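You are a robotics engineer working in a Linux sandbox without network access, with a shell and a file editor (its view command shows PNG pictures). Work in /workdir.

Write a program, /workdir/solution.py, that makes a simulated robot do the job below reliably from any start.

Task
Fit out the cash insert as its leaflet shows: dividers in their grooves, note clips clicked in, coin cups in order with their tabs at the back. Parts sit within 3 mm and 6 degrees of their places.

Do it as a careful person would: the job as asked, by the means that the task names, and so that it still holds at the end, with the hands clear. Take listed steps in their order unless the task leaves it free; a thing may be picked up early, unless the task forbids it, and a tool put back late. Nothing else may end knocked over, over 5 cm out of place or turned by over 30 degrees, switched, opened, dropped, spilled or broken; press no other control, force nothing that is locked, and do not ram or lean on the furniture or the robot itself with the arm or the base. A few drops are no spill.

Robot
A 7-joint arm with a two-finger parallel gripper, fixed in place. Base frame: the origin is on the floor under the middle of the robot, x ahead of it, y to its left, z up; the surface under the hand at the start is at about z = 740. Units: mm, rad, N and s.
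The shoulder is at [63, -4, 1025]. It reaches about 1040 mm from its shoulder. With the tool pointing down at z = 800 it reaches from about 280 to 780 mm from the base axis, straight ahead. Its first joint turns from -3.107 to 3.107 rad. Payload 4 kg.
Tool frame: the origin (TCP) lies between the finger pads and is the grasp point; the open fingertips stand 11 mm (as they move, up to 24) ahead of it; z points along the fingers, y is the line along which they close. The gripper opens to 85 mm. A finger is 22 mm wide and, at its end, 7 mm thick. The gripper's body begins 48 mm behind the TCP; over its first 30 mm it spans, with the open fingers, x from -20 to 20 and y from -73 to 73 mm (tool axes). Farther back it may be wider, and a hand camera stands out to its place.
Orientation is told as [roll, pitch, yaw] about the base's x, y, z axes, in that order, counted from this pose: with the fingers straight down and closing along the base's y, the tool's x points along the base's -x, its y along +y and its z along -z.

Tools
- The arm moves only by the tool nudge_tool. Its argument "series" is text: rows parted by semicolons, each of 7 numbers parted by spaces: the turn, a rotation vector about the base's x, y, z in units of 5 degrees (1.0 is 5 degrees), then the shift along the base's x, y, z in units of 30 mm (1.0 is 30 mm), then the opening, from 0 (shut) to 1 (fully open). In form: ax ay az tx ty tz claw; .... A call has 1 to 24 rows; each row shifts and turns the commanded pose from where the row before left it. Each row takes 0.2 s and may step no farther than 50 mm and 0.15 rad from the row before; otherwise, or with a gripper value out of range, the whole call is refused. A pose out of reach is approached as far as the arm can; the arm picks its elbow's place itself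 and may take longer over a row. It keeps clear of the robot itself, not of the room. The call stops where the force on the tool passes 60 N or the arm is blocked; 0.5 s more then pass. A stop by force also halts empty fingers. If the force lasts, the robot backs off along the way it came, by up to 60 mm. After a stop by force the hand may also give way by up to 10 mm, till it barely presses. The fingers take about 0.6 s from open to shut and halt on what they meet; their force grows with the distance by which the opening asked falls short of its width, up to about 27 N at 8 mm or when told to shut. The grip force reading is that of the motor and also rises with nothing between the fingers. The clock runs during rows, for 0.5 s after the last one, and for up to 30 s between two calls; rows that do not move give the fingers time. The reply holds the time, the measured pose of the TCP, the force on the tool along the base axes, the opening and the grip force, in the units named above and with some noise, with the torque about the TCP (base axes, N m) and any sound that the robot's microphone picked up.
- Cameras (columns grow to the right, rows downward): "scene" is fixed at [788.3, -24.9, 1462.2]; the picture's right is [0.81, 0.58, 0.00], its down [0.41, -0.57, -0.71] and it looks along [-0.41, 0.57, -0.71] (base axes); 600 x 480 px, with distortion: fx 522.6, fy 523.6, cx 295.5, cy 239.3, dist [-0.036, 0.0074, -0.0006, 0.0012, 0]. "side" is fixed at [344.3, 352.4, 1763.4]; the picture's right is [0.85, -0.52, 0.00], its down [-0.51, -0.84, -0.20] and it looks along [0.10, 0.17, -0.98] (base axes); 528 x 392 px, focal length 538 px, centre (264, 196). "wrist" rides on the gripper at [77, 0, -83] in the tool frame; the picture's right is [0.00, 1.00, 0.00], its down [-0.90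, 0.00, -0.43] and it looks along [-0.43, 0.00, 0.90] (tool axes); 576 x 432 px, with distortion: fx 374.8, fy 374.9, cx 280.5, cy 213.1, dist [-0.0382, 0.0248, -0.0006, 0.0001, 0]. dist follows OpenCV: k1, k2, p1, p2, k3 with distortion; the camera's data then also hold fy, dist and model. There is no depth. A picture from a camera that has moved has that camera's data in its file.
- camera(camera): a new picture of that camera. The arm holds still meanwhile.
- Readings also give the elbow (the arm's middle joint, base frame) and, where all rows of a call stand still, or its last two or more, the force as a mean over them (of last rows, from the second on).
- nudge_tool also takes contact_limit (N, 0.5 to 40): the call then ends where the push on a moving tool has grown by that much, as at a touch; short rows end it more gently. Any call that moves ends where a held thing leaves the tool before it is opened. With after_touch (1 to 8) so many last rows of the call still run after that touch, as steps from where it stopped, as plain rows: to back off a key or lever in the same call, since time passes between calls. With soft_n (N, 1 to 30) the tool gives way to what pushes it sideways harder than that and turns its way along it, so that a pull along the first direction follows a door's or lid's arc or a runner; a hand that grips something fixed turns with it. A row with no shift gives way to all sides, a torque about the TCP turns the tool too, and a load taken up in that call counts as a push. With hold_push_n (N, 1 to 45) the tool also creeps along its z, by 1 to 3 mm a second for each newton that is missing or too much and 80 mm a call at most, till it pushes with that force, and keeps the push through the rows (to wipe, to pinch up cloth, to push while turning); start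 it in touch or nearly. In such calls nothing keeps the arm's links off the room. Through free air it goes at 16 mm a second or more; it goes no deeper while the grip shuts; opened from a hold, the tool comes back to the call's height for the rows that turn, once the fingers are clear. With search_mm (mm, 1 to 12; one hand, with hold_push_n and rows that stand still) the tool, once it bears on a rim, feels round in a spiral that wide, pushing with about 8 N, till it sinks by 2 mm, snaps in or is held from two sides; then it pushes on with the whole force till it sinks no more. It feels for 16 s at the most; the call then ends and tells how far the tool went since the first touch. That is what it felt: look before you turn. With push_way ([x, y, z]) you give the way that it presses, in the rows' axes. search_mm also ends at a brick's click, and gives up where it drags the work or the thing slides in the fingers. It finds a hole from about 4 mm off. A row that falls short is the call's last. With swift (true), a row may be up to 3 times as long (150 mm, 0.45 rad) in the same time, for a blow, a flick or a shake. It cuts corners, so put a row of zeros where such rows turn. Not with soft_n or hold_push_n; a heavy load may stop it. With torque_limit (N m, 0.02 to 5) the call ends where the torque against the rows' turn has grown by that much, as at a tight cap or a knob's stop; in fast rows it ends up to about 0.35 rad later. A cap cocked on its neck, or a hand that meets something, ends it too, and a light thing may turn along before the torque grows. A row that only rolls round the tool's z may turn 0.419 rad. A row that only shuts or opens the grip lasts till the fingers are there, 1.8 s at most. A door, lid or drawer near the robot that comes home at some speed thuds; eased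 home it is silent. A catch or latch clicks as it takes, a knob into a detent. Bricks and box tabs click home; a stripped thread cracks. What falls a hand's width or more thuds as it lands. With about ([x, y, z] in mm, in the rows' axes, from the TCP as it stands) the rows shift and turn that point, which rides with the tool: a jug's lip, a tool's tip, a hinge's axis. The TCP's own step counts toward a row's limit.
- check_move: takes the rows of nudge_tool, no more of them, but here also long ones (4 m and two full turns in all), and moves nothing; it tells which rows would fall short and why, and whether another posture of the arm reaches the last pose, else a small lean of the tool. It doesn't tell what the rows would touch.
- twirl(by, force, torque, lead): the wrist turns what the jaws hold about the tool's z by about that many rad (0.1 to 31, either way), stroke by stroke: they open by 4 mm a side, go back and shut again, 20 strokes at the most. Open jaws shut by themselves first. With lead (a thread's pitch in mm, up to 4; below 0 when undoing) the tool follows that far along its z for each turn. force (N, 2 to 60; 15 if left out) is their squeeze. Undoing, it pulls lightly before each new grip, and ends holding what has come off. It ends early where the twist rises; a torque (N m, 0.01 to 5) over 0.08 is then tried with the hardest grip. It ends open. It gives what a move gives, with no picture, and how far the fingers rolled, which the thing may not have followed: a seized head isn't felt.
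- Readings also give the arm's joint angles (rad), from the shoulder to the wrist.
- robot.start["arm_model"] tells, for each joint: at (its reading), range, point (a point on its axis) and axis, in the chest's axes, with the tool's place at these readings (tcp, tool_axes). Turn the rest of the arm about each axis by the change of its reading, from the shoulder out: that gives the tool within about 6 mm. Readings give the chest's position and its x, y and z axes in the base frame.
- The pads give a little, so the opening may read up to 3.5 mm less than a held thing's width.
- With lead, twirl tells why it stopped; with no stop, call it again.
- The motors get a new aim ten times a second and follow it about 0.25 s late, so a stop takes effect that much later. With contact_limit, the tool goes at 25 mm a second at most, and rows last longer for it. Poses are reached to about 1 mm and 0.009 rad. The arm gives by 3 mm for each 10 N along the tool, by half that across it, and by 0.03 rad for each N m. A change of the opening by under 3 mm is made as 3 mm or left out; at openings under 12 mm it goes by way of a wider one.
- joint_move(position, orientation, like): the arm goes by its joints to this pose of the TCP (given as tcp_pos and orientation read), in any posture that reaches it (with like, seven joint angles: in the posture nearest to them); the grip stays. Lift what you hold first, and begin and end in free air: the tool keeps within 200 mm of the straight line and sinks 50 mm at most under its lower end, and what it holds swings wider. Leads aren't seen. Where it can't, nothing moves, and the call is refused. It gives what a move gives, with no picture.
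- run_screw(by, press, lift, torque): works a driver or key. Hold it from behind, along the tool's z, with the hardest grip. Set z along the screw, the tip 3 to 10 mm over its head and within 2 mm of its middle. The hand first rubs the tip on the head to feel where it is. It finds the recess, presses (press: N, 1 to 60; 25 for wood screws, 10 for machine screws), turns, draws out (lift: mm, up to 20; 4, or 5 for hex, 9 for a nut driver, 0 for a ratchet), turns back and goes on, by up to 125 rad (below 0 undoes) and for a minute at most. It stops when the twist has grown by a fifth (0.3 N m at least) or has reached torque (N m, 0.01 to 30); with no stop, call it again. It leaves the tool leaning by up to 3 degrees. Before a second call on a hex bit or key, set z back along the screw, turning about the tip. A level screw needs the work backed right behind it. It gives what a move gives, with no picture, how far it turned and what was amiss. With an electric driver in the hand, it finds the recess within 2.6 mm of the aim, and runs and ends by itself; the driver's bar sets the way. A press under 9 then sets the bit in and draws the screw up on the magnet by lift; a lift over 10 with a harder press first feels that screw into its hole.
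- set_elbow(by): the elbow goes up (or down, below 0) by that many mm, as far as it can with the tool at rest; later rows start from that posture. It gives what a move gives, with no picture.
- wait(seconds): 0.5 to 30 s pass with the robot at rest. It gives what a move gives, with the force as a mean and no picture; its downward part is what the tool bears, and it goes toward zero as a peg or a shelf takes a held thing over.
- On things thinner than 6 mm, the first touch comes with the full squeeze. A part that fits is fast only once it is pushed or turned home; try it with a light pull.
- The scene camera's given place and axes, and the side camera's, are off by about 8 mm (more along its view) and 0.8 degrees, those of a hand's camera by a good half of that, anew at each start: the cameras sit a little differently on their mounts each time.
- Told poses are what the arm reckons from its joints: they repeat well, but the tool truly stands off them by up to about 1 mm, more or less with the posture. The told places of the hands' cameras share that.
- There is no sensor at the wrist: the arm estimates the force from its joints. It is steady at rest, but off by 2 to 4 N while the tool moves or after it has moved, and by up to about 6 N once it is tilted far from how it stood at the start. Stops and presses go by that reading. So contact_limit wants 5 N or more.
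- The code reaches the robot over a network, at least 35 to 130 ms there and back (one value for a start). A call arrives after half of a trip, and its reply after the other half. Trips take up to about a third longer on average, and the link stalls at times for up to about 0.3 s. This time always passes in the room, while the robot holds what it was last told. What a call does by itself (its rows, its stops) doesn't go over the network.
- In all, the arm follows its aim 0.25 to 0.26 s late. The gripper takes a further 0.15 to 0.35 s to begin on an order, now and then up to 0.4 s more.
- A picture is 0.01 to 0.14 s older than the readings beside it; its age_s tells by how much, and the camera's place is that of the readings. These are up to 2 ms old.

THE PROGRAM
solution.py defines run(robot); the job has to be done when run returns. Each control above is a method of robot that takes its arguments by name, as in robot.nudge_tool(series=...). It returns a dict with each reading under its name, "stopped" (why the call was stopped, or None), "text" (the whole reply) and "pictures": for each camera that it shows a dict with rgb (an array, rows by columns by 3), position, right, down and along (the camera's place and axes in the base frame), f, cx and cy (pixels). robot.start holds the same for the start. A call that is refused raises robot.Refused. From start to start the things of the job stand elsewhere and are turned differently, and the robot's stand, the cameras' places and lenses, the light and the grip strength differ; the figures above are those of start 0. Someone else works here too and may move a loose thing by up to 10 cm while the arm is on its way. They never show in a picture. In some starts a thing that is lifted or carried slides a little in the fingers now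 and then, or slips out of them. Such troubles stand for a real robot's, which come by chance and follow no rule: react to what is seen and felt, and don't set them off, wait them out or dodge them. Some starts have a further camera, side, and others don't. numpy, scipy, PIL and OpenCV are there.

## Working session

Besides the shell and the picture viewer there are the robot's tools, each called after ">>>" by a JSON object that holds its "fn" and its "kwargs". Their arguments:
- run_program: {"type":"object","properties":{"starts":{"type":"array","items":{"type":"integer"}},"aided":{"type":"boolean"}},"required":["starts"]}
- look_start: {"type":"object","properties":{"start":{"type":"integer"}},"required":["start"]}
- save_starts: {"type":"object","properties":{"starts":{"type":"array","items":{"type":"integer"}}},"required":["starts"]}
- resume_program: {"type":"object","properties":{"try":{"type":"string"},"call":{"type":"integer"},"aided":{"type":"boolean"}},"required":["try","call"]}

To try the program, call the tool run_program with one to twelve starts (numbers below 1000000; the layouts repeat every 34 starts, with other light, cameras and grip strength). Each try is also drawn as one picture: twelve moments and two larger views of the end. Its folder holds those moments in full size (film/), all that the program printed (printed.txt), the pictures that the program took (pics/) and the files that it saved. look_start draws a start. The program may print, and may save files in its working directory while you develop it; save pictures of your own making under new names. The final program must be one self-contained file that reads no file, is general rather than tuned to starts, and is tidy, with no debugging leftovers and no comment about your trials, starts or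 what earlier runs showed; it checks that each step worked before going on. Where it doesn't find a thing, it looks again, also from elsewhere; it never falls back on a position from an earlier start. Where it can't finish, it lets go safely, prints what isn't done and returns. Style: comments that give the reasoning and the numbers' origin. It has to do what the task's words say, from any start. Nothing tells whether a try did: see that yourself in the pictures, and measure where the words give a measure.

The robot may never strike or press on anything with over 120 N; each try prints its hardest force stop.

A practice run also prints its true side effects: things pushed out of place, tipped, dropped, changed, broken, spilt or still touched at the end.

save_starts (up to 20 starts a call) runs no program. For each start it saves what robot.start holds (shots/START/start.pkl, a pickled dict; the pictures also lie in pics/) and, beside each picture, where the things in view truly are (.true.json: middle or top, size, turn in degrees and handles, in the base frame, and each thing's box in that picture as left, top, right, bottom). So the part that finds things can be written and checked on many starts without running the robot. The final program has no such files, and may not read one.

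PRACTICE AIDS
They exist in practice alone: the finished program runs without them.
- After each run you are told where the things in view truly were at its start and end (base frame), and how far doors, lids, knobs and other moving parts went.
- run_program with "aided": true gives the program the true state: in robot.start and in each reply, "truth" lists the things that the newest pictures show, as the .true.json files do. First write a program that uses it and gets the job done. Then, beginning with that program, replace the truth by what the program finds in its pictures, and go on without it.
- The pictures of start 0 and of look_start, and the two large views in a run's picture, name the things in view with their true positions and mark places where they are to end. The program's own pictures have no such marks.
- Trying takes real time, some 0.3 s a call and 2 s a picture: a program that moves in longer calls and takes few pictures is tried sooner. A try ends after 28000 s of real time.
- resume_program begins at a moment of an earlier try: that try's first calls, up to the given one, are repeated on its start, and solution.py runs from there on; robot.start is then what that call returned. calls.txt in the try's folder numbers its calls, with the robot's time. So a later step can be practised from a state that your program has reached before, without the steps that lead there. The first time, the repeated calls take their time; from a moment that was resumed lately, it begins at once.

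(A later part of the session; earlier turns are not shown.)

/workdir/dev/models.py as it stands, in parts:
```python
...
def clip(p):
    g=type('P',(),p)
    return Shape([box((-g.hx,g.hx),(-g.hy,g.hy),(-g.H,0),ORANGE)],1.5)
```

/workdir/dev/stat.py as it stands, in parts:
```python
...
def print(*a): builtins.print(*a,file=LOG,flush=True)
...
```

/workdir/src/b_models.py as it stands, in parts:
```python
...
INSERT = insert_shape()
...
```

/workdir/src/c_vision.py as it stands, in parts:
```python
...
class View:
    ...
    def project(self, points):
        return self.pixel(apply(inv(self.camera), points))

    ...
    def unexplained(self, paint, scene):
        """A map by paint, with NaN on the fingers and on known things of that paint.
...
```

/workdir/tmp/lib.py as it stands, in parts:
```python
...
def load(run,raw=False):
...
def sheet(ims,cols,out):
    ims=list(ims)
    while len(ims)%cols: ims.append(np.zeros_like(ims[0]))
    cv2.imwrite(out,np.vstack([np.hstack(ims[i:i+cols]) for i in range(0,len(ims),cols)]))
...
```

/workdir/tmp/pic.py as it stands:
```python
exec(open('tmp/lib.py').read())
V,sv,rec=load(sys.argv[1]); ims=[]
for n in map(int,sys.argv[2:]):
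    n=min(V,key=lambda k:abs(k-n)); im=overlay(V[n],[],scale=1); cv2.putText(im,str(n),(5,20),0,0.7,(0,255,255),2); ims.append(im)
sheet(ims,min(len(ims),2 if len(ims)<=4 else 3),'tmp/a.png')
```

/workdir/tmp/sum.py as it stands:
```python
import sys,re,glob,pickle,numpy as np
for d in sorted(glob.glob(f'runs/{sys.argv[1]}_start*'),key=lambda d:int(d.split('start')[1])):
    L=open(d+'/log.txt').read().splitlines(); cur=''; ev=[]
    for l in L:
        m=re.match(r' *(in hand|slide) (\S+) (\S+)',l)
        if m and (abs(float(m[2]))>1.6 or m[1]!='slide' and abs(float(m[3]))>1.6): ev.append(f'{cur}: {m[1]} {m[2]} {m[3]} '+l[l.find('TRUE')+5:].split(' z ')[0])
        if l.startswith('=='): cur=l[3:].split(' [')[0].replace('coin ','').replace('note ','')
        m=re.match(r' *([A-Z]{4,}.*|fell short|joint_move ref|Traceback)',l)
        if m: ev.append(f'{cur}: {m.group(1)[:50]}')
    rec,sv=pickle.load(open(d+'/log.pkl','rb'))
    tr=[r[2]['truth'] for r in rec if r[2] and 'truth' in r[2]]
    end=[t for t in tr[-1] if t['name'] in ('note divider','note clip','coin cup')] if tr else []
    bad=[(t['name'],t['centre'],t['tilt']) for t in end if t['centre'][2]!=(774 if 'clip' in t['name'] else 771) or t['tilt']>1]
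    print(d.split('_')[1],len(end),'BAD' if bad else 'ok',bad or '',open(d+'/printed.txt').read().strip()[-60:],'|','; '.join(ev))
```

>>> {"fn": "run_program", "kwargs": {"starts": [125,126,127,128,129,130,131,132,133,134,135,136], "aided": true}}

```text
start 125: the program ran to its end; ended at 546 s after 369 calls; force stops 0; side effects: none; picture: runs/021_start125/film.png
truly, at the start (base frame, mm): spare cash insert middle [402.0, 482.0, 760.0], turned -49.0 degrees; note divider middle [624.0, 387.0, 769.0], turned -42.0 degrees; note divider middle [660.0, 355.0, 769.0], turned -42.0 degrees; note divider middle [695.0, 322.0, 769.0], turned -42.0 degrees; coin cup middle [126.0, 629.0, 769.0], turned -48.0 degrees; coin cup middle [277.0, 766.0, 769.0], turned -48.0 degrees; coin cup middle [256.0, 640.0, 769.0], turned -48.0 degrees; coin cup middle [179.0, 570.0, 769.0], turned -48.0 degrees; coin cup middle [203.0, 699.0, 769.0], turned -48.0 degrees; note clip middle [517.0, 288.0, 770.0], turned -42.0 degrees; note clip middle [547.0, 261.0, 770.0], turned -42.0 degrees; note clip middle [576.0, 234.0, 770.0], turned -42.0 degrees; note clip middle [606.0, 207.0, 770.0], turned -42.0 degrees; minus key middle [663.0, -255.0, 927.0], slid to -0.0 (shut 0.0, open 3.0); drawer lock key middle [449.0, -204.0, 828.0], turned to 0.0 degrees (shut 0.0, open 90.0); coin middle [537.0, -229.0, 821.0], turned 81.0 degrees
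truly, at the end (base frame, mm): spare cash insert middle [402.0, 482.0, 760.0], turned -49.0 degrees; note divider middle [382.0, 553.0, 771.0], turned -49.0 degrees; note divider middle [426.0, 503.0, 771.0], turned -49.0 degrees; note divider middle [469.0, 453.0, 771.0], turned -49.0 degrees; coin cup middle [271.0, 509.0, 771.0], turned -48.0 degrees; coin cup middle [305.0, 469.0, 771.0], turned -49.0 degrees; coin cup middle [341.0, 428.0, 771.0], turned -49.0 degrees; coin cup middle [377.0, 389.0, 771.0], turned -48.0 degrees; coin cup middle [412.0, 349.0, 771.0], turned -49.0 degrees; note clip middle [394.0, 608.0, 774.0], turned -48.0 degrees; note clip middle [437.0, 558.0, 774.0], turned -49.0 degrees; note clip middle [482.0, 508.0, 774.0], turned -48.0 degrees; note clip middle [525.0, 459.0, 774.0], turned -49.0 degrees; narrow parts tray middle [230.0, 669.0, 746.0], turned -48.0 degrees; cash insert leaflet middle [593.0, 751.0, 873.0], turned -35.0 degrees; narrow parts tray middle [606.0, 295.0, 759.0], turned -42.0 degrees
truly, parts that move: minus key slides from 0 (shut) to 3 (open) mm: -0 at the start, -0 to -0 on the way, -0 at the end; drawer lock key turns from 0 (shut) to 90 (open) degrees: 0 at the start, 0 to 0 on the way, 0 at the end
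The insert is fitted out.

start 126: the program ran to its end; ended at 479 s after 345 calls; force stops 0; side effects: none; picture: runs/021_start126/film.png
truly, at the start (base frame, mm): spare cash insert middle [405.0, 334.0, 760.0], turned -123.0 degrees; note divider middle [622.0, 236.0, 769.0], turned -40.0 degrees; note divider middle [659.0, 205.0, 769.0], turned -40.0 degrees; note divider middle [696.0, 174.0, 769.0], turned -40.0 degrees; coin cup middle [88.0, 436.0, 769.0], turned -43.0 degrees; coin cup middle [226.0, 586.0, 769.0], turned -43.0 degrees; coin cup middle [217.0, 458.0, 769.0], turned -43.0 degrees; coin cup middle [146.0, 382.0, 769.0], turned -43.0 degrees; coin cup middle [158.0, 513.0, 769.0], turned -43.0 degrees; note clip middle [520.0, 132.0, 770.0], turned -40.0 degrees; note clip middle [550.0, 106.0, 770.0], turned -40.0 degrees; note clip middle [581.0, 80.0, 770.0], turned -40.0 degrees; note clip middle [612.0, 55.0, 770.0], turned -40.0 degrees; narrow parts tray middle [188.0, 485.0, 746.0], turned -43.0 degrees; cash insert leaflet middle [572.0, 597.0, 873.0], turned -51.0 degrees; orange t-shirt middle [84.0, 709.0, 766.0], its own corners (two of the hem, then the upper outer ends) [[77.0, 727.0, 741.0], [60.0, 662.0, 741.0], [49.0, 621.0, 745.0], [89.0, 808.0, 741.0]], the middle of its top edge [3.0, 628.0, 741.0], 24% lying open
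truly, at the end (base frame, mm): spare cash insert middle [405.0, 333.0, 760.0], turned -123.0 degrees; note divider middle [467.0, 372.0, 771.0], turned -123.0 degrees; note divider middle [432.0, 316.0, 771.0], turned -123.0 degrees; note divider middle [396.0, 260.0, 771.0], turned -123.0 degrees; coin cup middle [395.0, 468.0, 771.0], turned -123.0 degrees; coin cup middle [365.0, 421.0, 771.0], turned -123.0 degrees; coin cup middle [337.0, 378.0, 771.0], turned -123.0 degrees; coin cup middle [308.0, 333.0, 771.0], turned -123.0 degrees; coin cup middle [279.0, 288.0, 771.0], turned -123.0 degrees; note clip middle [524.0, 375.0, 774.0], turned -123.0 degrees; note clip middle [488.0, 319.0, 774.0], turned -123.0 degrees; note clip middle [451.0, 263.0, 774.0], turned -122.0 degrees; note clip middle [415.0, 207.0, 774.0], turned -123.0 degrees; cash insert leaflet middle [572.0, 597.0, 873.0], turned -51.0 degrees; narrow parts tray middle [188.0, 485.0, 746.0], turned -43.0 degrees; narrow parts tray middle [608.0, 143.0, 759.0], turned -40.0 degrees
The insert is fitted out.

start 127: the program ran to its end; ended at 452 s after 345 calls; force stops 0; side effects: none; picture: runs/021_start127/film.png
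truly, at the start (base frame, mm): spare cash insert middle [354.0, 493.0, 760.0], turned -42.0 degrees; note divider middle [547.0, 387.0, 769.0], turned -46.0 degrees; note divider middle [581.0, 352.0, 769.0], turned -46.0 degrees; note divider middle [614.0, 318.0, 769.0], turned -46.0 degrees; coin cup middle [40.0, 618.0, 769.0], turned -50.0 degrees; coin cup middle [196.0, 749.0, 769.0], turned -50.0 degrees; coin cup middle [171.0, 624.0, 769.0], turned -50.0 degrees; coin cup middle [92.0, 557.0, 769.0], turned -50.0 degrees; coin cup middle [120.0, 685.0, 769.0], turned -50.0 degrees; note clip middle [434.0, 295.0, 770.0], turned -46.0 degrees; note clip middle [462.0, 266.0, 770.0], turned -46.0 degrees; note clip middle [490.0, 237.0, 770.0], turned -46.0 degrees; note clip middle [517.0, 208.0, 770.0], turned -46.0 degrees; minus key middle [557.0, -290.0, 927.0], slid to -0.0 (shut 0.0, open 3.0); void key middle [545.0, -303.0, 927.0], slid to -0.0 (shut 0.0, open 3.0); escape key middle [570.0, -303.0, 931.0], slid to -0.0 (shut 0.0, open 3.0)
truly, at the end (base frame, mm): spare cash insert middle [354.0, 493.0, 760.0], turned -42.0 degrees; note divider middle [326.0, 561.0, 771.0], turned -42.0 degrees; note divider middle [375.0, 516.0, 771.0], turned -42.0 degrees; note divider middle [425.0, 472.0, 771.0], turned -42.0 degrees; coin cup middle [220.0, 503.0, 771.0], turned -42.0 degrees; coin cup middle [260.0, 468.0, 771.0], turned -42.0 degrees; coin cup middle [301.0, 433.0, 771.0], turned -42.0 degrees; coin cup middle [340.0, 397.0, 771.0], turned -42.0 degrees; coin cup middle [380.0, 361.0, 771.0], turned -42.0 degrees; note clip middle [332.0, 617.0, 774.0], turned -42.0 degrees; note clip middle [381.0, 572.0, 774.0], turned -41.0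 degrees; note clip middle [431.0, 528.0, 774.0], turned -42.0 degrees; note clip middle [480.0, 484.0, 774.0], turned -41.0 degrees; narrow parts tray middle [145.0, 654.0, 746.0], turned -50.0 degrees; cash insert leaflet middle [569.0, 692.0, 873.0], turned -37.0 degrees; narrow parts tray middle [523.0, 297.0, 759.0], turned -46.0 degrees
truly, parts that move: minus key slides from 0 (shut) to 3 (open) mm: -0 at the start, -0 to -0 on the way, -0 at the end; void key slides from 0 (shut) to 3 (open) mm: -0 at the start, -0 to -0 on the way, -0 at the end; escape key slides from 0 (shut) to 3 (open) mm: -0 at the start, -0 to -0 on the way, -0 at the end
The insert is fitted out.

start 128: the program ran to its end; ended at 484 s after 348 calls; force stops 0; side effects: none; picture: runs/021_start128/film.png
truly, at the start (base frame, mm): spare cash insert middle [305.0, 376.0, 760.0], turned -125.0 degrees; note divider middle [535.0, 300.0, 769.0], turned -48.0 degrees; note divider middle [567.0, 265.0, 769.0], turned -48.0 degrees; note divider middle [599.0, 230.0, 769.0], turned -48.0 degrees; coin cup middle [33.0, 561.0, 769.0], turned -52.0 degrees; coin cup middle [194.0, 687.0, 769.0], turned -52.0 degrees; coin cup middle [165.0, 562.0, 769.0], turned -52.0 degrees; coin cup middle [83.0, 498.0, 769.0], turned -52.0 degrees; coin cup middle [115.0, 625.0, 769.0], turned -52.0 degrees; note clip middle [419.0, 211.0, 770.0], turned -48.0 degrees; note clip middle [446.0, 182.0, 770.0], turned -48.0 degrees; note clip middle [473.0, 152.0, 770.0], turned -48.0 degrees; note clip middle [500.0, 123.0, 770.0], turned -48.0 degrees; narrow parts tray middle [140.0, 593.0, 746.0], turned -52.0 degrees; orange t-shirt middle [13.0, 780.0, 766.0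], its own corners (two of the hem, then the upper outer ends) [[6.0, 798.0, 741.0], [-11.0, 733.0, 741.0], [-21.0, 692.0, 745.0], [18.0, 878.0, 741.0]], the middle of its top edge [-68.0, 698.0, 741.0], 24% lying open
truly, at the end (base frame, mm): spare cash insert middle [305.0, 376.0, 760.0], turned -125.0 degrees; note divider middle [369.0, 413.0, 771.0], turned -125.0 degrees; note divider middle [330.0, 359.0, 771.0], turned -124.0 degrees; note divider middle [292.0, 304.0, 771.0], turned -125.0 degrees; coin cup middle [298.0, 511.0, 771.0], turned -125.0 degrees; coin cup middle [268.0, 467.0, 771.0], turned -124.0 degrees; coin cup middle [238.0, 423.0, 771.0], turned -125.0 degrees; coin cup middle [208.0, 380.0, 771.0], turned -125.0 degrees; coin cup middle [177.0, 336.0, 771.0], turned -126.0 degrees; note clip middle [425.0, 414.0, 774.0], turned -124.0 degrees; note clip middle [387.0, 360.0, 774.0], turned -125.0 degrees; note clip middle [349.0, 305.0, 774.0], turned -125.0 degrees; note clip middle [311.0, 251.0, 774.0], turned -125.0 degrees; narrow parts tray middle [140.0, 593.0, 746.0], turned -52.0 degrees; cash insert leaflet middle [463.0, 689.0, 873.0], turned -45.0 degrees; narrow parts tray middle [508.0, 211.0, 759.0], turned -47.0 degrees
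truly, parts that move: minus key slides from 0 (shut) to 3 (open) mm: -0 at the start, -0 to -0 on the way, -0 at the end
The insert is fitted out.

start 129: the program ran to its end; ended at 485 s after 345 calls; force stops 0; side effects: none; picture: runs/021_start129/film.png
truly, at the start (base frame, mm): spare cash insert middle [360.0, 372.0, 760.0], turned -141.0 degrees; note divider middle [580.0, 278.0, 769.0], turned -39.0 degrees; note divider middle [617.0, 247.0, 769.0], turned -39.0 degrees; note divider middle [654.0, 217.0, 769.0], turned -39.0 degrees; coin cup middle [29.0, 491.0, 769.0], turned -44.0 degrees; coin cup middle [171.0, 637.0, 769.0], turned -44.0 degrees; coin cup middle [159.0, 510.0, 769.0], turned -44.0 degrees; coin cup middle [87.0, 435.0, 769.0], turned -44.0 degrees; coin cup middle [102.0, 565.0, 769.0], turned -44.0 degrees; note clip middle [478.0, 173.0, 770.0], turned -40.0 degrees; note clip middle [509.0, 148.0, 770.0], turned -39.0 degrees; note clip middle [540.0, 122.0, 770.0], turned -39.0 degrees; note clip middle [571.0, 97.0, 770.0], turned -39.0 degrees; narrow parts tray middle [566.0, 186.0, 759.0], turned -39.0 degrees; drawer lock key middle [378.0, -346.0, 828.0], turned to 0.0 degrees (shut 0.0, open 90.0)
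truly, at the end (base frame, mm): spare cash insert middle [360.0, 372.0, 760.0], turned -141.0 degrees; note divider middle [431.0, 391.0, 771.0], turned -141.0 degrees; note divider middle [380.0, 348.0, 771.0], turned -141.0 degrees; note divider middle [329.0, 306.0, 771.0], turned -141.0 degrees; coin cup middle [391.0, 502.0, 771.0], turned -141.0 degrees; coin cup middle [349.0, 470.0, 771.0], turned -141.0 degrees; coin cup middle [309.0, 435.0, 771.0], turned -140.0 degrees; coin cup middle [268.0, 402.0, 771.0], turned -140.0 degrees; coin cup middle [226.0, 368.0, 771.0], turned -141.0 degrees; note clip middle [486.0, 376.0, 774.0], turned -141.0 degrees; note clip middle [435.0, 334.0, 774.0], turned -141.0 degrees; note clip middle [383.0, 291.0, 774.0], turned -141.0 degrees; note clip middle [332.0, 250.0, 774.0], turned -141.0 degrees; narrow parts tray middle [130.0, 537.0, 746.0], turned -44.0 degrees; cash insert leaflet middle [636.0, 531.0, 873.0], turned -43.0 degrees; narrow parts tray middle [566.0, 186.0, 759.0], turned -39.0 degrees
truly, parts that move: drawer lock key turns from 0 (shut) to 90 (open) degrees: 0 at the start, 0 to 0 on the way, 0 at the end
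The insert is fitted out.

start 130: the program ran to its end; ended at 891 s after 504 calls; force stops 0; side effects: none; picture: runs/021_start130/film.png
truly, at the start (base frame, mm): spare cash insert middle [467.0, 537.0, 760.0], turned -50.0 degrees; note divider middle [648.0, 382.0, 769.0], turned -51.0 degrees; note divider middle [679.0, 345.0, 769.0], turned -51.0 degrees; note divider middle [709.0, 308.0, 769.0], turned -51.0 degrees; coin cup middle [113.0, 631.0, 769.0], turned -46.0 degrees; coin cup middle [260.0, 772.0, 769.0], turned -46.0 degrees; coin cup middle [243.0, 646.0, 769.0], turned -46.0 degrees; coin cup middle [168.0, 574.0, 769.0], turned -46.0 degrees; coin cup middle [188.0, 703.0, 769.0], turned -46.0 degrees; note clip middle [528.0, 299.0, 770.0], turned -51.0 degrees; note clip middle [554.0, 268.0, 770.0], turned -51.0 degrees; note clip middle [579.0, 237.0, 770.0], turned -51.0 degrees; note clip middle [604.0, 206.0, 770.0], turned -51.0 degrees; narrow parts tray middle [617.0, 294.0, 759.0], turned -51.0 degrees
truly, at the end (base frame, mm): spare cash insert middle [467.0, 537.0, 760.0], turned -50.0 degrees; note divider middle [449.0, 608.0, 771.0], turned -51.0 degrees; note divider middle [491.0, 557.0, 771.0], turned -51.0 degrees; note divider middle [534.0, 506.0, 771.0], turned -51.0 degrees; coin cup middle [337.0, 568.0, 771.0], turned -51.0 degrees; coin cup middle [370.0, 526.0, 771.0], turned -51.0 degrees; coin cup middle [403.0, 485.0, 771.0], turned -50.0 degrees; coin cup middle [438.0, 445.0, 771.0], turned -51.0 degrees; coin cup middle [472.0, 403.0, 771.0], turned -51.0 degrees; note clip middle [463.0, 663.0, 774.0], turned -50.0 degrees; note clip middle [505.0, 612.0, 774.0],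 turned -51.0 degrees; note clip middle [548.0, 560.0, 774.0], turned -50.0 degrees; note clip middle [590.0, 509.0, 774.0], turned -50.0 degrees; narrow parts tray middle [215.0, 674.0, 746.0], turned -46.0 degrees; cash insert leaflet middle [716.0, 763.0, 873.0], turned -43.0 degrees; narrow parts tray middle [618.0, 293.0, 759.0], turned -51.0 degrees
truly, parts that move: minus key slides from 0 (shut) to 3 (open) mm: -0 at the start, -0 to -0 on the way, -0 at the end
The insert is fitted out.

start 131: the program ran to its end; ended at 462 s after 348 calls; force stops 0; side effects: none; picture: runs/021_start131/film.png
truly, at the start (base frame, mm): spare cash insert middle [437.0, 446.0, 760.0], turned -49.0 degrees; note divider middle [633.0, 323.0, 769.0], turned -40.0 degrees; note divider middle [670.0, 292.0, 769.0], turned -40.0 degrees; note divider middle [707.0, 262.0, 769.0], turned -40.0 degrees; coin cup middle [148.0, 606.0, 769.0], turned -50.0 degrees; coin cup middle [304.0, 737.0, 769.0], turned -50.0 degrees; coin cup middle [279.0, 612.0, 769.0], turned -50.0 degrees; coin cup middle [200.0, 545.0, 769.0], turned -50.0 degrees; coin cup middle [228.0, 673.0, 769.0], turned -50.0 degrees; note clip middle [531.0, 219.0, 770.0], turned -40.0 degrees; note clip middle [562.0, 193.0, 770.0], turned -40.0 degrees; note clip middle [593.0, 167.0, 770.0], turned -40.0 degrees; note clip middle [624.0, 142.0, 770.0], turned -40.0 degrees; drawer lock key middle [449.0, -275.0, 828.0], turned to 0.0 degrees (shut 0.0, open 90.0); coin middle [537.0, -300.0, 821.0], turned 81.0 degrees; coin middle [556.0, -318.0, 821.0], turned -57.0 degrees
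truly, at the end (base frame, mm): spare cash insert middle [437.0, 446.0, 760.0], turned -49.0 degrees; note divider middle [417.0, 518.0, 771.0], turned -49.0 degrees; note divider middle [461.0, 467.0, 771.0], turned -49.0 degrees; note divider middle [504.0, 417.0, 771.0], turned -49.0 degrees; coin cup middle [305.0, 474.0, 771.0], turned -49.0 degrees; coin cup middle [340.0, 433.0, 771.0], turned -48.0 degrees; coin cup middle [376.0, 393.0, 771.0], turned -49.0 degrees; coin cup middle [410.0, 353.0, 771.0], turned -49.0 degrees; coin cup middle [445.0, 313.0, 771.0], turned -49.0 degrees; note clip middle [429.0, 572.0, 774.0], turned -49.0 degrees; note clip middle [473.0, 522.0, 774.0], turned -49.0 degrees; note clip middle [516.0, 472.0, 774.0], turned -49.0 degrees; note clip middle [560.0, 422.0, 774.0], turned -49.0 degrees; narrow parts tray middle [253.0, 642.0, 746.0], turned -50.0 degrees; cash insert leaflet middle [642.0, 711.0, 873.0], turned -43.0 degrees; narrow parts tray middle [619.0, 231.0, 759.0], turned -40.0 degrees
truly, parts that move: drawer lock key turns from 0 (shut) to 90 (open) degrees: 0 at the start, 0 to 0 on the way, 0 at the end
The insert is fitted out.

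start 132: the program ran to its end; ended at 447 s after 345 calls; force stops 0; side effects: none; picture: runs/021_start132/film.png
truly, at the start (base frame, mm): spare cash insert middle [382.0, 535.0, 760.0], turned -43.0 degrees; note divider middle [623.0, 422.0, 769.0], turned -54.0 degrees; note divider middle [651.0, 383.0, 769.0], turned -54.0 degrees; note divider middle [679.0, 344.0, 769.0], turned -54.0 degrees; coin cup middle [98.0, 665.0, 769.0], turned -41.0 degrees; coin cup middle [231.0, 820.0, 769.0], turned -41.0 degrees; coin cup middle [226.0, 692.0, 769.0], turned -41.0 degrees; coin cup middle [158.0, 613.0, 769.0], turned -41.0 degrees; coin cup middle [166.0, 744.0, 769.0], turned -41.0 degrees; note clip middle [498.0, 347.0, 770.0], turned -54.0 degrees; note clip middle [521.0, 315.0, 770.0], turned -54.0 degrees; note clip middle [545.0, 282.0, 770.0], turned -54.0 degrees; note clip middle [568.0, 250.0, 770.0], turned -54.0 degrees; narrow parts tray middle [586.0, 337.0, 759.0], turned -54.0 degrees
truly, at the end (base frame, mm): spare cash insert middle [382.0, 535.0, 760.0], turned -43.0 degrees; note divider middle [355.0, 604.0, 771.0], turned -43.0 degrees; note divider middle [404.0, 558.0, 771.0], turned -43.0 degrees; note divider middle [452.0, 512.0, 771.0], turned -43.0 degrees; coin cup middle [248.0, 549.0, 771.0], turned -43.0 degrees; coin cup middle [287.0, 513.0, 771.0], turned -44.0 degrees; coin cup middle [327.0, 476.0, 771.0], turned -43.0 degrees; coin cup middle [365.0, 440.0, 771.0], turned -44.0 degrees; coin cup middle [404.0, 403.0, 771.0], turned -43.0 degrees; note clip middle [362.0, 659.0, 774.0], turned -43.0 degrees; note clip middle [411.0, 614.0, 774.0], turned -43.0 degrees; note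 clip middle [459.0, 568.0, 774.0], turned -43.0 degrees; note clip middle [508.0, 522.0, 774.0], turned -43.0 degrees; narrow parts tray middle [196.0, 718.0, 746.0], turned -41.0 degrees; cash insert leaflet middle [639.0, 770.0, 873.0], turned -51.0 degrees; narrow parts tray middle [586.0, 337.0, 759.0], turned -54.0 degrees
truly, parts that move: minus key slides from 0 (shut) to 3 (open) mm: -0 at the start, -0 to -0 on the way, -0 at the end
The insert is fitted out.

start 133: the program ran to its end; ended at 508 s after 361 calls; force stops 0; side effects: none; picture: runs/021_start133/film.png
truly, at the start (base frame, mm): spare cash insert middle [422.0, 498.0, 760.0], turned -49.0 degrees; note divider middle [647.0, 392.0, 769.0], turned -53.0 degrees; note divider middle [676.0, 354.0, 769.0], turned -53.0 degrees; note divider middle [705.0, 316.0, 769.0], turned -53.0 degrees; coin cup middle [120.0, 640.0, 769.0], turned -46.0 degrees; coin cup middle [268.0, 781.0, 769.0], turned -46.0 degrees; coin cup middle [250.0, 654.0, 769.0], turned -46.0 degrees; coin cup middle [175.0, 582.0, 769.0], turned -46.0 degrees; coin cup middle [195.0, 712.0, 769.0], turned -46.0 degrees; note clip middle [524.0, 314.0, 770.0], turned -53.0 degrees; note clip middle [548.0, 282.0, 770.0], turned -53.0 degrees; note clip middle [572.0, 250.0, 770.0], turned -53.0 degrees; note clip middle [596.0, 218.0, 770.0], turned -53.0 degrees; narrow parts tray middle [612.0, 306.0, 759.0], turned -53.0 degrees
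truly, at the end (base frame, mm): spare cash insert middle [422.0, 498.0, 760.0], turned -49.0 degrees; note divider middle [402.0, 569.0, 771.0], turned -49.0 degrees; note divider middle [446.0, 519.0, 771.0], turned -49.0 degrees; note divider middle [490.0, 469.0, 771.0], turned -49.0 degrees; coin cup middle [290.0, 524.0, 771.0], turned -49.0 degrees; coin cup middle [326.0, 484.0, 771.0], turned -49.0 degrees; coin cup middle [361.0, 444.0, 771.0], turned -49.0 degrees; coin cup middle [396.0, 404.0, 771.0], turned -48.0 degrees; coin cup middle [431.0, 363.0, 771.0], turned -48.0 degrees; note clip middle [414.0, 624.0, 774.0], turned -49.0 degrees; note clip middle [458.0, 573.0, 774.0], turned -49.0 degrees; note clip middle [501.0, 523.0, 774.0], turned -49.0 degrees; note clip middle [545.0, 473.0, 774.0], turned -49.0 degrees; narrow parts tray middle [223.0, 683.0, 746.0], turned -46.0 degrees; cash insert leaflet middle [704.0, 700.0, 873.0], turned -36.0 degrees; narrow parts tray middle [613.0, 305.0, 759.0], turned -53.0 degrees
The insert is fitted out.

start 134: the program ran to its end; ended at 445 s after 346 calls; force stops 0; side effects: none; picture: runs/021_start134/film.png
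truly, at the start (base frame, mm): spare cash insert middle [350.0, 346.0, 760.0], turned -50.0 degrees; note divider middle [568.0, 275.0, 769.0], turned -44.0 degrees; note divider middle [602.0, 242.0, 769.0], turned -44.0 degrees; note divider middle [637.0, 208.0, 769.0], turned -44.0 degrees; coin cup middle [61.0, 504.0, 769.0], turned -42.0 degrees; coin cup middle [198.0, 656.0, 769.0], turned -42.0 degrees; coin cup middle [190.0, 528.0, 769.0], turned -42.0 degrees; coin cup middle [121.0, 451.0, 769.0], turned -42.0 degrees; coin cup middle [131.0, 582.0, 769.0], turned -42.0 degrees; note clip middle [458.0, 179.0, 770.0], turned -44.0 degrees; note clip middle [487.0, 151.0, 770.0], turned -44.0 degrees; note clip middle [515.0, 123.0, 770.0], turned -44.0 degrees; note clip middle [544.0, 96.0, 770.0], turned -44.0 degrees; narrow parts tray middle [547.0, 184.0, 759.0], turned -44.0 degrees
truly, at the end (base frame, mm): spare cash insert middle [350.0, 346.0, 760.0], turned -50.0 degrees; note divider middle [332.0, 417.0, 771.0], turned -50.0 degrees; note divider middle [374.0, 366.0, 771.0], turned -50.0 degrees; note divider middle [417.0, 315.0, 771.0], turned -50.0 degrees; coin cup middle [219.0, 375.0, 771.0], turned -50.0 degrees; coin cup middle [253.0, 335.0, 771.0], turned -50.0 degrees; coin cup middle [287.0, 295.0, 771.0], turned -51.0 degrees; coin cup middle [321.0, 253.0, 771.0], turned -51.0 degrees; coin cup middle [355.0, 212.0, 771.0], turned -51.0 degrees; note clip middle [345.0, 471.0, 774.0], turned -50.0 degrees; note clip middle [388.0, 420.0, 774.0], turned -50.0 degrees; note clip middle [430.0, 369.0, 774.0], turned -50.0 degrees; note clip middle [473.0, 317.0, 774.0], turned -50.0 degrees; narrow parts tray middle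 [161.0, 555.0, 746.0], turned -42.0 degrees; cash insert leaflet middle [571.0, 589.0, 873.0], turned -52.0 degrees; narrow parts tray middle [547.0, 184.0, 759.0], turned -44.0 degrees
The insert is fitted out.

start 135: the program ran to its end; ended at 460 s after 345 calls; force stops 0; side effects: none; picture: runs/021_start135/film.png
truly, at the start (base frame, mm): spare cash insert middle [289.0, 497.0, 760.0], turned -49.0 degrees; note divider middle [501.0, 379.0, 769.0], turned -50.0 degrees; note divider middle [532.0, 342.0, 769.0], turned -50.0 degrees; note divider middle [562.0, 305.0, 769.0], turned -50.0 degrees; coin cup middle [16.0, 635.0, 769.0], turned -43.0 degrees; coin cup middle [155.0, 784.0, 769.0], turned -43.0 degrees; coin cup middle [146.0, 657.0, 769.0], turned -43.0 degrees; coin cup middle [75.0, 580.0, 769.0], turned -43.0 degrees; coin cup middle [87.0, 711.0, 769.0], turned -43.0 degrees; note clip middle [381.0, 295.0, 770.0], turned -50.0 degrees; note clip middle [407.0, 264.0, 770.0], turned -50.0 degrees; note clip middle [432.0, 234.0, 770.0], turned -50.0 degrees; note clip middle [458.0, 203.0, 770.0], turned -50.0 degrees; narrow parts tray middle [116.0, 684.0, 746.0], turned -43.0 degrees
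truly, at the end (base frame, mm): spare cash insert middle [289.0, 497.0, 760.0], turned -49.0 degrees; note divider middle [270.0, 568.0, 771.0], turned -50.0 degrees; note divider middle [313.0, 518.0, 771.0], turned -50.0 degrees; note divider middle [356.0, 467.0, 771.0], turned -50.0 degrees; coin cup middle [158.0, 526.0, 771.0], turned -49.0 degrees; coin cup middle [192.0, 485.0, 771.0], turned -50.0 degrees; coin cup middle [227.0, 445.0, 771.0], turned -50.0 degrees; coin cup middle [261.0, 403.0, 771.0], turned -50.0 degrees; coin cup middle [296.0, 363.0, 771.0], turned -50.0 degrees; note clip middle [282.0, 623.0, 774.0], turned -49.0 degrees; note clip middle [326.0, 572.0, 774.0], turned -50.0 degrees; note clip middle [369.0, 522.0, 774.0], turned -50.0 degrees; note clip middle [412.0, 471.0, 774.0], turned -49.0 degrees; narrow parts tray middle [116.0, 684.0, 746.0], turned -43.0 degrees; cash insert leaflet middle [506.0, 765.0, 873.0], turned -37.0 degrees; narrow parts tray middle [470.0, 291.0, 759.0], turned -50.0 degrees
The insert is fitted out.

start 136: the program ran to its end; ended at 499 s after 359 calls; force stops 0; side effects: none; picture: runs/021_start136/film.png
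truly, at the start (base frame, mm): spare cash insert middle [408.0, 531.0, 760.0], turned -46.0 degrees; note divider middle [594.0, 435.0, 769.0], turned -40.0 degrees; note divider middle [630.0, 404.0, 769.0], turned -40.0 degrees; note divider middle [667.0, 373.0, 769.0], turned -40.0 degrees; coin cup middle [149.0, 680.0, 769.0], turned -45.0 degrees; coin cup middle [292.0, 825.0, 769.0], turned -45.0 degrees; coin cup middle [279.0, 698.0, 769.0], turned -45.0 degrees; coin cup middle [205.0, 624.0, 769.0], turned -45.0 degrees; coin cup middle [222.0, 754.0, 769.0], turned -45.0 degrees; note clip middle [491.0, 332.0, 770.0], turned -40.0 degrees; note clip middle [521.0, 306.0, 770.0], turned -40.0 degrees; note clip middle [552.0, 280.0, 770.0], turned -40.0 degrees; note clip middle [582.0, 254.0, 770.0], turned -40.0 degrees; narrow parts tray middle [250.0, 726.0, 746.0], turned -45.0 degrees
truly, at the end (base frame, mm): spare cash insert middle [408.0, 531.0, 760.0], turned -47.0 degrees; note divider middle [385.0, 601.0, 771.0], turned -47.0 degrees; note divider middle [431.0, 553.0, 771.0], turned -47.0 degrees; note divider middle [476.0, 504.0, 771.0], turned -47.0 degrees; coin cup middle [276.0, 553.0, 771.0], turned -47.0 degrees; coin cup middle [312.0, 514.0, 771.0], turned -47.0 degrees; coin cup middle [348.0, 475.0, 771.0], turned -46.0 degrees; coin cup middle [385.0, 437.0, 771.0], turned -47.0 degrees; coin cup middle [421.0, 399.0, 771.0], turned -47.0 degrees; note clip middle [395.0, 656.0, 774.0], turned -47.0 degrees; note clip middle [441.0, 608.0, 774.0], turned -47.0 degrees; note clip middle [486.0, 560.0, 774.0], turned -46.0 degrees; note clip middle [532.0, 512.0, 774.0], turned -47.0 degrees; narrow parts tray middle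 [250.0, 726.0, 746.0], turned -45.0 degrees; cash insert leaflet middle [694.0, 708.0, 873.0], turned -40.0 degrees; narrow parts tray middle [580.0, 342.0, 759.0], turned -41.0 degrees
The insert is fitted out.
```

```bash
cd /workdir; python3 tmp/sum.py 021 | cut -c1-500
```

```text
start125 12 ok  The insert is fitted out. | green cup: SURVEY ['blu', 'red']; green cup: SWEEP; green cup: TRACE 0.46 0.15 [300.6 618.6 781.7] [ 24.9  65.5 1; green cup: TRACE 0.21 0.08 [538.1 460.2 793. ] [170.4  10.9 1; green cup: TRACE 1.07 0.5 [256.5 639.  743.3] [  0.3   0.  -4
start126 12 ok  The insert is fitted out. | divider 2: slide 4.7 TRUE [-0.  -0.2 -0.5] tilt 0; divider 3: slide 3.0 TRUE [ 0.1 -0.4 -0.4] tilt 0; yellow cup: in hand 0.5 -2.0 [0.3 0.6 1.2] tilt 0
start127 12 ok  The insert is fitted out. | clip 2: in hand 2.5 6.5 [ 0.1  0.3 -0.6] tilt 7; clip 2: in hand 2.5 6.5 [ 0.2 -0.9 -1.3] tilt 0; yellow cup: in hand -0.0 2.0 [0.2 0.2 0.5] tilt 1; green cup: in hand -0.0 4.0 [-0.5  0.5  0.3] tilt 4; green cup: in hand 0.5 4.0 [-0.2  0.6 -0.2] tilt 0; green cup: in hand -0.0 4.0 [-0.5  0.3 -0. ] tilt 0
start128 12 ok  The insert is fitted out. | : UNWIND [0.955, 0.115, -0.017, 1.593, -0.007, 1.129
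start129 12 ok  The insert is fitted out. | divider 2: slide 2.6 TRUE [-0.3  0.4 -0.5] tilt 0; divider 3: slide 9.6 TRUE [-0.2  0.6 -0.5] tilt 0
start130 12 ok  The insert is fitted out. | divider 1: SWEEP; divider 1: TRACE 0.84 0.37 [670.1 637.4 804.5] [134.8  22.2  ; divider 1: DRAG; divider 1: AGAIN divider 1; divider 1: TRACE 0.77 0.37 [701.5 585.5 794.8] [179.3   2.7  ; divider 2: SURVEY ['cli', 'gre', 'cli', 'blu', 'cli', 'yel', ; divider 2: SWEEP; divider 2: TRACE 0.71 0.4 [581.5 671.9 764.3] [ -27.3  -25.1 ; divider 2: TRACE 1.07 0.35 [727.5 563.9 742.7] [ 0.1 30.8 51.; divider 2: DRAG; divider 2: AGAIN divider 2; divider 2: TRAC
start131 12 ok  The insert is fitted out. | : UNWIND [-0.089, 0.122, 0.024, 1.583, -0.007, 1.136
start132 12 ok  The insert is fitted out. | 
start133 12 ok  The insert is fitted out. | divider 3: slide 30.5 TRUE [-0.1  0.9  0. ] tilt 0; clip 2: in hand 1.5 3.0 [0.1 1.2 0. ] tilt 3; clip 2: in hand 1.5 3.0 [0.3 0.6 0. ] tilt 0; blue cup: DROPPED; blue cup: AGAIN blue coin cup; blue cup: TRACE 1.1 0.44 [176.5 584.5 744. ] [ -0.5  -0.2 -4
start134 12 ok  The insert is fitted out. | 
start135 12 ok  The insert is fitted out. | 
start136 12 ok  The insert is fitted out. | green cup: MISSED; green cup: AGAIN green coin cup; green cup: TRACE 1.07 0.46 [299.2 742.8 744.1] [ -0.2  -0.5 -
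```

```bash
cd /workdir; grep -v "^   #" runs/021_start130/log.txt | awk '/sight/{if ($2!="divider" || $(NF)+$(NF-1)<0.8) next} {print}' | cut -c1-170 | head -70; grep "sight green\|urvey\|SURVEY" runs/021_start125/log.txt | head -24;  python3 tmp/pic.py 021_start130 8 10 12 14
```

```text
spot [456.78 533.26 740.  ] 0.85
calib [ 4.52 -2.45 -5.22] [0.16 0.04 0.04] [467.4 536.7 739.7] [ -0.   -0.  -50.7] [0.84 0.86 0.83]
  sight divider [706.1 545.  743.7] [-0.  -0.  46.6] 0.69 0.28
  sight divider [683.1 565.  743.7] [ 0.  -0.  50.1] 0.58 0.28
survey ['cli', 'gre', 'cli', 'blu', 'cli', 'yel', 'red', 'cli', 'whi']
== divider 1
  sight divider [703.7 547.3 743.7] [-0.  -0.  47.2] 0.7 0.28
  sight divider [684.8 564.  743.7] [ 0. -0. 50.] 0.58 0.29
survey ['cli', 'gre', 'cli', 'blu', 'cli', 'yel', 'red', 'cli', 'whi']
SWEEP
TRACE 0.84 0.37 [670.1 637.4 804.5] [134.8  22.2  68.4] TRUE [-214.1  -37.4  115.5] tilt 0 z 769.0
DRAG
AGAIN divider 1
TRACE 0.77 0.37 [701.5 585.5 794.8] [179.3   2.7  51.1] TRUE [-190.5   85.8   11. ] tilt 0 z 769.0
  sight divider [730.9 550.7 743.7] [-0.   0.  51.3] 0.62 0.35
  sight divider [699.3 576.  743.7] [ 0.   0.  51.4] 0.5 0.34
  sight divider [648.7 382.1 743.8] [  0.   -0.  129.2] 0.33 0.91
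survey ['cli', 'div', 'gre', 'cli', 'blu', 'cli', 'yel', 'red', 'cli', 'whi']
  sight divider [709.2 307.  743.6] [  0.   -0.  129.1] 0.37 0.89
  sight divider [648.6 381.6 743.6] [  0.   -0.  129.1] 0.36 0.89
  sight divider [678.9 344.3 743.6] [  0.   -0.  129.1] 0.33 0.9
  sight divider [678.5 282.4 743.7] [  0. 0.  128.5] 0.19 0.65
  plan 0 home tilts [0.1 0.1]
  approach [648.6 381.6 743.6] [ -0. 0.  -50.9] 0.81 [-0.04  0.02  0.01] TRUE [-0.7 -0.2  0.4] tilt 0 z 769.0
  insert 0.83 [ 0.13 -0.1  -0.01]
  slide -0.7 TRUE [-0.   0.3 -0. ] tilt 0 z 797.0
  insert 0.82 [ 0.14 -0.06 -0.29]
  home? divider 1 0.89 [-0.5 -0.3 -0.1] [ 0.2  0.4 -0.2] TRUE [-0.4  0.1  0.6] tilt 0 z 771.0
== divider 2
  sight divider [731.2 550.4 743.7] [-0.   0.  51.4] 0.73 0.34
  sight divider [704.3 572.1 743.7] [ 0.   0.  51.9] 0.57 0.35
SURVEY ['cli', 'gre', 'cli', 'blu', 'cli', 'yel', 'red', 'cli', 'whi']
SWEEP
TRACE 0.71 0.4 [581.5 671.9 764.3] [ -27.3  -25.1 -117.2] TRUE [ 109.2  -58.7 -104.4] tilt 0 z 771.0
TRACE 1.07 0.35 [727.5 563.9 742.7] [ 0.1 30.8 51.3] TRUE [-186.4 -100.7 -105.2] tilt 0 z 769.0
DRAG
AGAIN divider 2
TRACE 0.99 0.4 [722.3 594.  818.3] [ 179.1   10.2 -124.2] TRUE [ 235.6 -105.6  -18.9] tilt 0 z 769.0
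DRAG
AGAIN divider 2
TRACE 1.1 0.45 [718.7 599.4 802.9] [-177.7   12.9 -124.1] TRUE [ 234.8 -111.9  -39.7] tilt 0 z 769.0
DRAG
AGAIN divider 2
TRACE 0.98 0.39 [654.6 644.7 797. ] [-142.5  -30.1   41.6] TRUE [-167.1 -127.2  -11.6] tilt 0 z 771.0
DRAG
AGAIN divider 2
TRACE 0.81 0.34 [672.3 667.  743.6] [-2.5 35.4 46.8] TRUE [-175.6  126.2 -110.7] tilt 0 z 771.0
DRAG
fell short (11.810777885665837, 0.00919654194754374) clock: 324.4
tcp_pos: [679.1, 675.1, 848.1]
orientation: [0.002, 0.759, -2.304]
wrist_force: [2.2, 0.2, 4.8]
wrist_torque: [-0.37, 0.55, 0.04]
grip_width: 0.0
grip_force: 19.8
joint angles: [0.735, 1.281, -0.38, 0.574, 0.515, 0.572, -0.195]
elbow: [361.9, 265.9, 1146.9]
joints allow a turn about the
UNWIND [0.714, 0.112, -0.112, 1.597, 0.007, 1.129, 0.01]
AGAIN divider 2
  sight divider [433.8 394.5 743.7] [-0.   0.  39.3] 0.66 0.58
  sight divider [753.4 579.  743.7] [-0.   0.  47.3] 0.61 0.24
  sight divider [398.3 437.6 743.7] [-0.   0.  39.9] 0.47 0.53
  sight divider [130.5 620.1 743.7] [  0. 0.  133.4] 0.43 0.39
  sight divider [820.3 601.6 743.7] [  0.   -0.  153.6] 0.42 0.41
SURVEY ['cli', 'gre', 'cli', 'blu', 'cli', 'yel', 'red', 'cli', 'whi']
SWEEP
TRACE 0.45 0.16 [547.6 597.8 778.3] [ 0.1 32.8 39.5] TRUE [-54.5  70.5 -69. ] tilt 0 z 771.0
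TRACE 0.75 0.32 [720.2 668.4 788.2] [-167.9   43.3 -179.1] TRUE [ 209.9  -91.2 -183.4] tilt 0 z 771.0
TRACE 0.39 0.19 [540.6 816.8 787.8] [ 21.  -25.8 -77.3] TRUE [ 158.  -160.3  -65.2] tilt 0 z 771.0
  sight green coin cup [254.7 637.1 743.9] [ -0. 0.  132.5] 0.83 0.34
  sight green coin cup [269.6 650.6 743.9] [ -0.   0. 132.] 0.51 0.18
  sight green coin cup [244.2 627.4 743.9] [ -0.  -0. -47.] 0.5 0.2
  sight green coin cup [241.1 647.4 743.9] [  -0. -0.  -176.1] 0.31 0.09
  sight green coin cup [270.6 633.3 743.9] [  -0. -0.  -155.6] 0.29 0.12
survey ['cli', 'blu', 'div', 'cli', 'div', 'red', 'cli', 'yel', 'whi', 'div', 'cli']
  sight green coin cup [254.5 636.9 743.8] [ -0. 0.  132.9] 0.83 0.32
  sight green coin cup [269.6 650.4 743.8] [ -0. 0.  131.7] 0.51 0.17
  sight green coin cup [240.8 624.1 743.9] [  0. 0.  133.3] 0.5 0.16
  sight green coin cup [241.4 648.4 743.9] [ -0.   -0.  176.6] 0.31 0.09
  sight green coin cup [270.7 633.5 743.9] [  -0. -0.  -171.7] 0.29 0.1
SURVEY ['blu', 'red']
```

View /workdir/tmp/a.png

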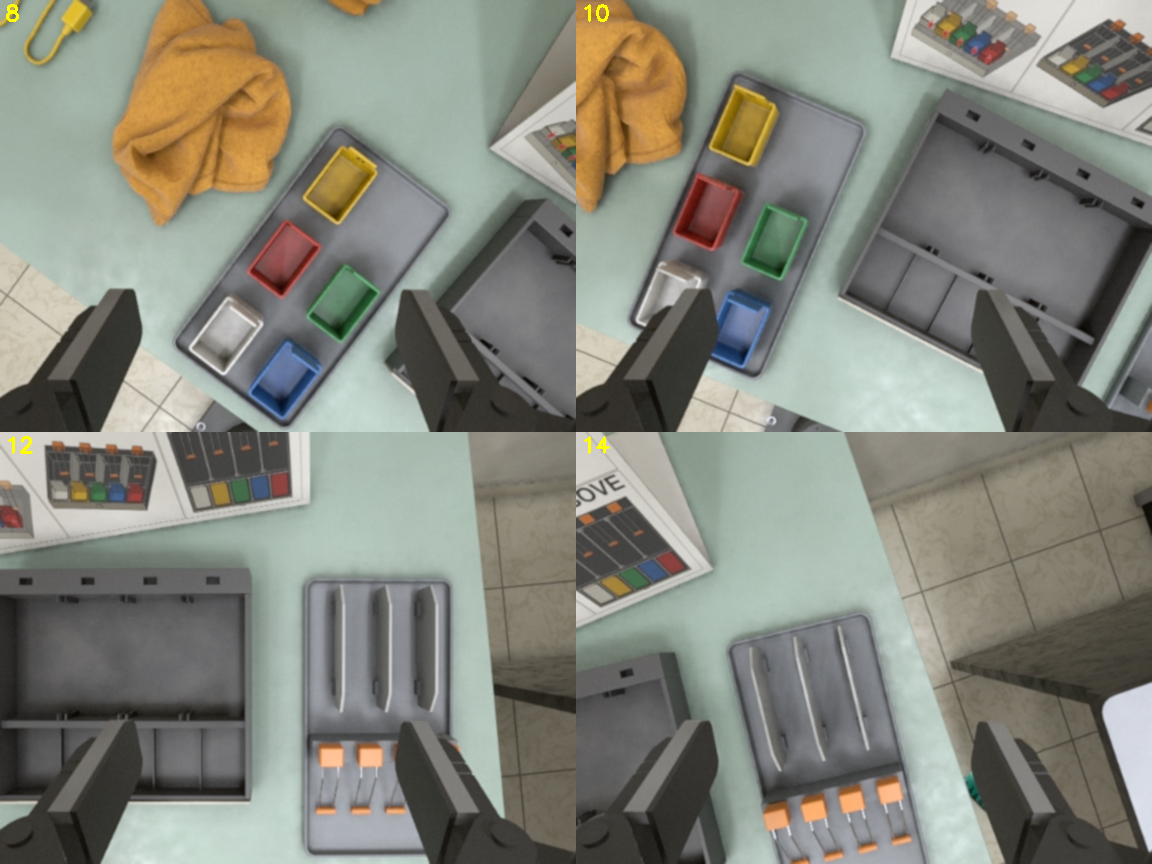

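```bash
cd /workdir; cat > tmp/r25.py <<'E'
exec(open('tmp/lib.py').read())
V,sv,rec=load('021_start130'); ims=[]; print(sv['gain'])
for n in (12,14):
    v=V[n]; m=v.unexplained(paleness,[(INSERT,sv['insert'])])[0]
    ims+= [cv2.resize(np.uint8(np.clip(v.image,0,255))[120:360,200:500,::-1],None,fx=2,fy=2),cv2.resize(cv2.cvtColor(np.uint8(255*np.nan_to_num(m,nan=0.2)),8)[120:360,200:500],None,fx=2,fy=2)]
    for t in v.truth:
        if 'divider' in t['name']:
            x,y=np.int32(np.rint(v.project(np.add(t['centre'],(0,0,25))))); print(n,[v.image[y,x+d].round().astype(int).tolist() for d in range(-4,5)])
sheet(ims,2,'tmp/a.png')
E
python3 tmp/r25.py
```

```text
[1.09 1.17 1.33]
12 [[94, 94, 91], [99, 99, 96], [120, 121, 117], [162, 163, 163], [188, 191, 193], [179, 180, 183], [145, 145, 148], [121, 123, 126], [117, 120, 125]]
12 [[79, 80, 76], [86, 85, 81], [117, 117, 114], [169, 171, 172], [191, 193, 197], [170, 171, 175], [135, 135, 138], [117, 118, 122], [116, 119, 124]]
12 [[80, 81, 77], [84, 83, 78], [101, 100, 96], [144, 145, 143], [185, 187, 189], [190, 192, 195], [162, 163, 166], [136, 137, 140], [127, 129, 134]]
14 [[106, 108, 112], [106, 108, 112], [112, 113, 115], [136, 137, 138], [162, 163, 165], [161, 163, 163], [134, 135, 133], [105, 104, 100], [93, 93, 89]]
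14 [[105, 107, 111], [105, 106, 109], [122, 123, 124], [159, 160, 162], [181, 183, 185], [171, 172, 173], [135, 135, 134], [105, 105, 103], [94, 94, 93]]
14 [[77, 77, 78], [80, 80, 80], [110, 110, 109], [157, 158, 160], [184, 186, 189], [175, 176, 179], [137, 138, 139], [104, 104, 105], [89, 90, 93]]
```

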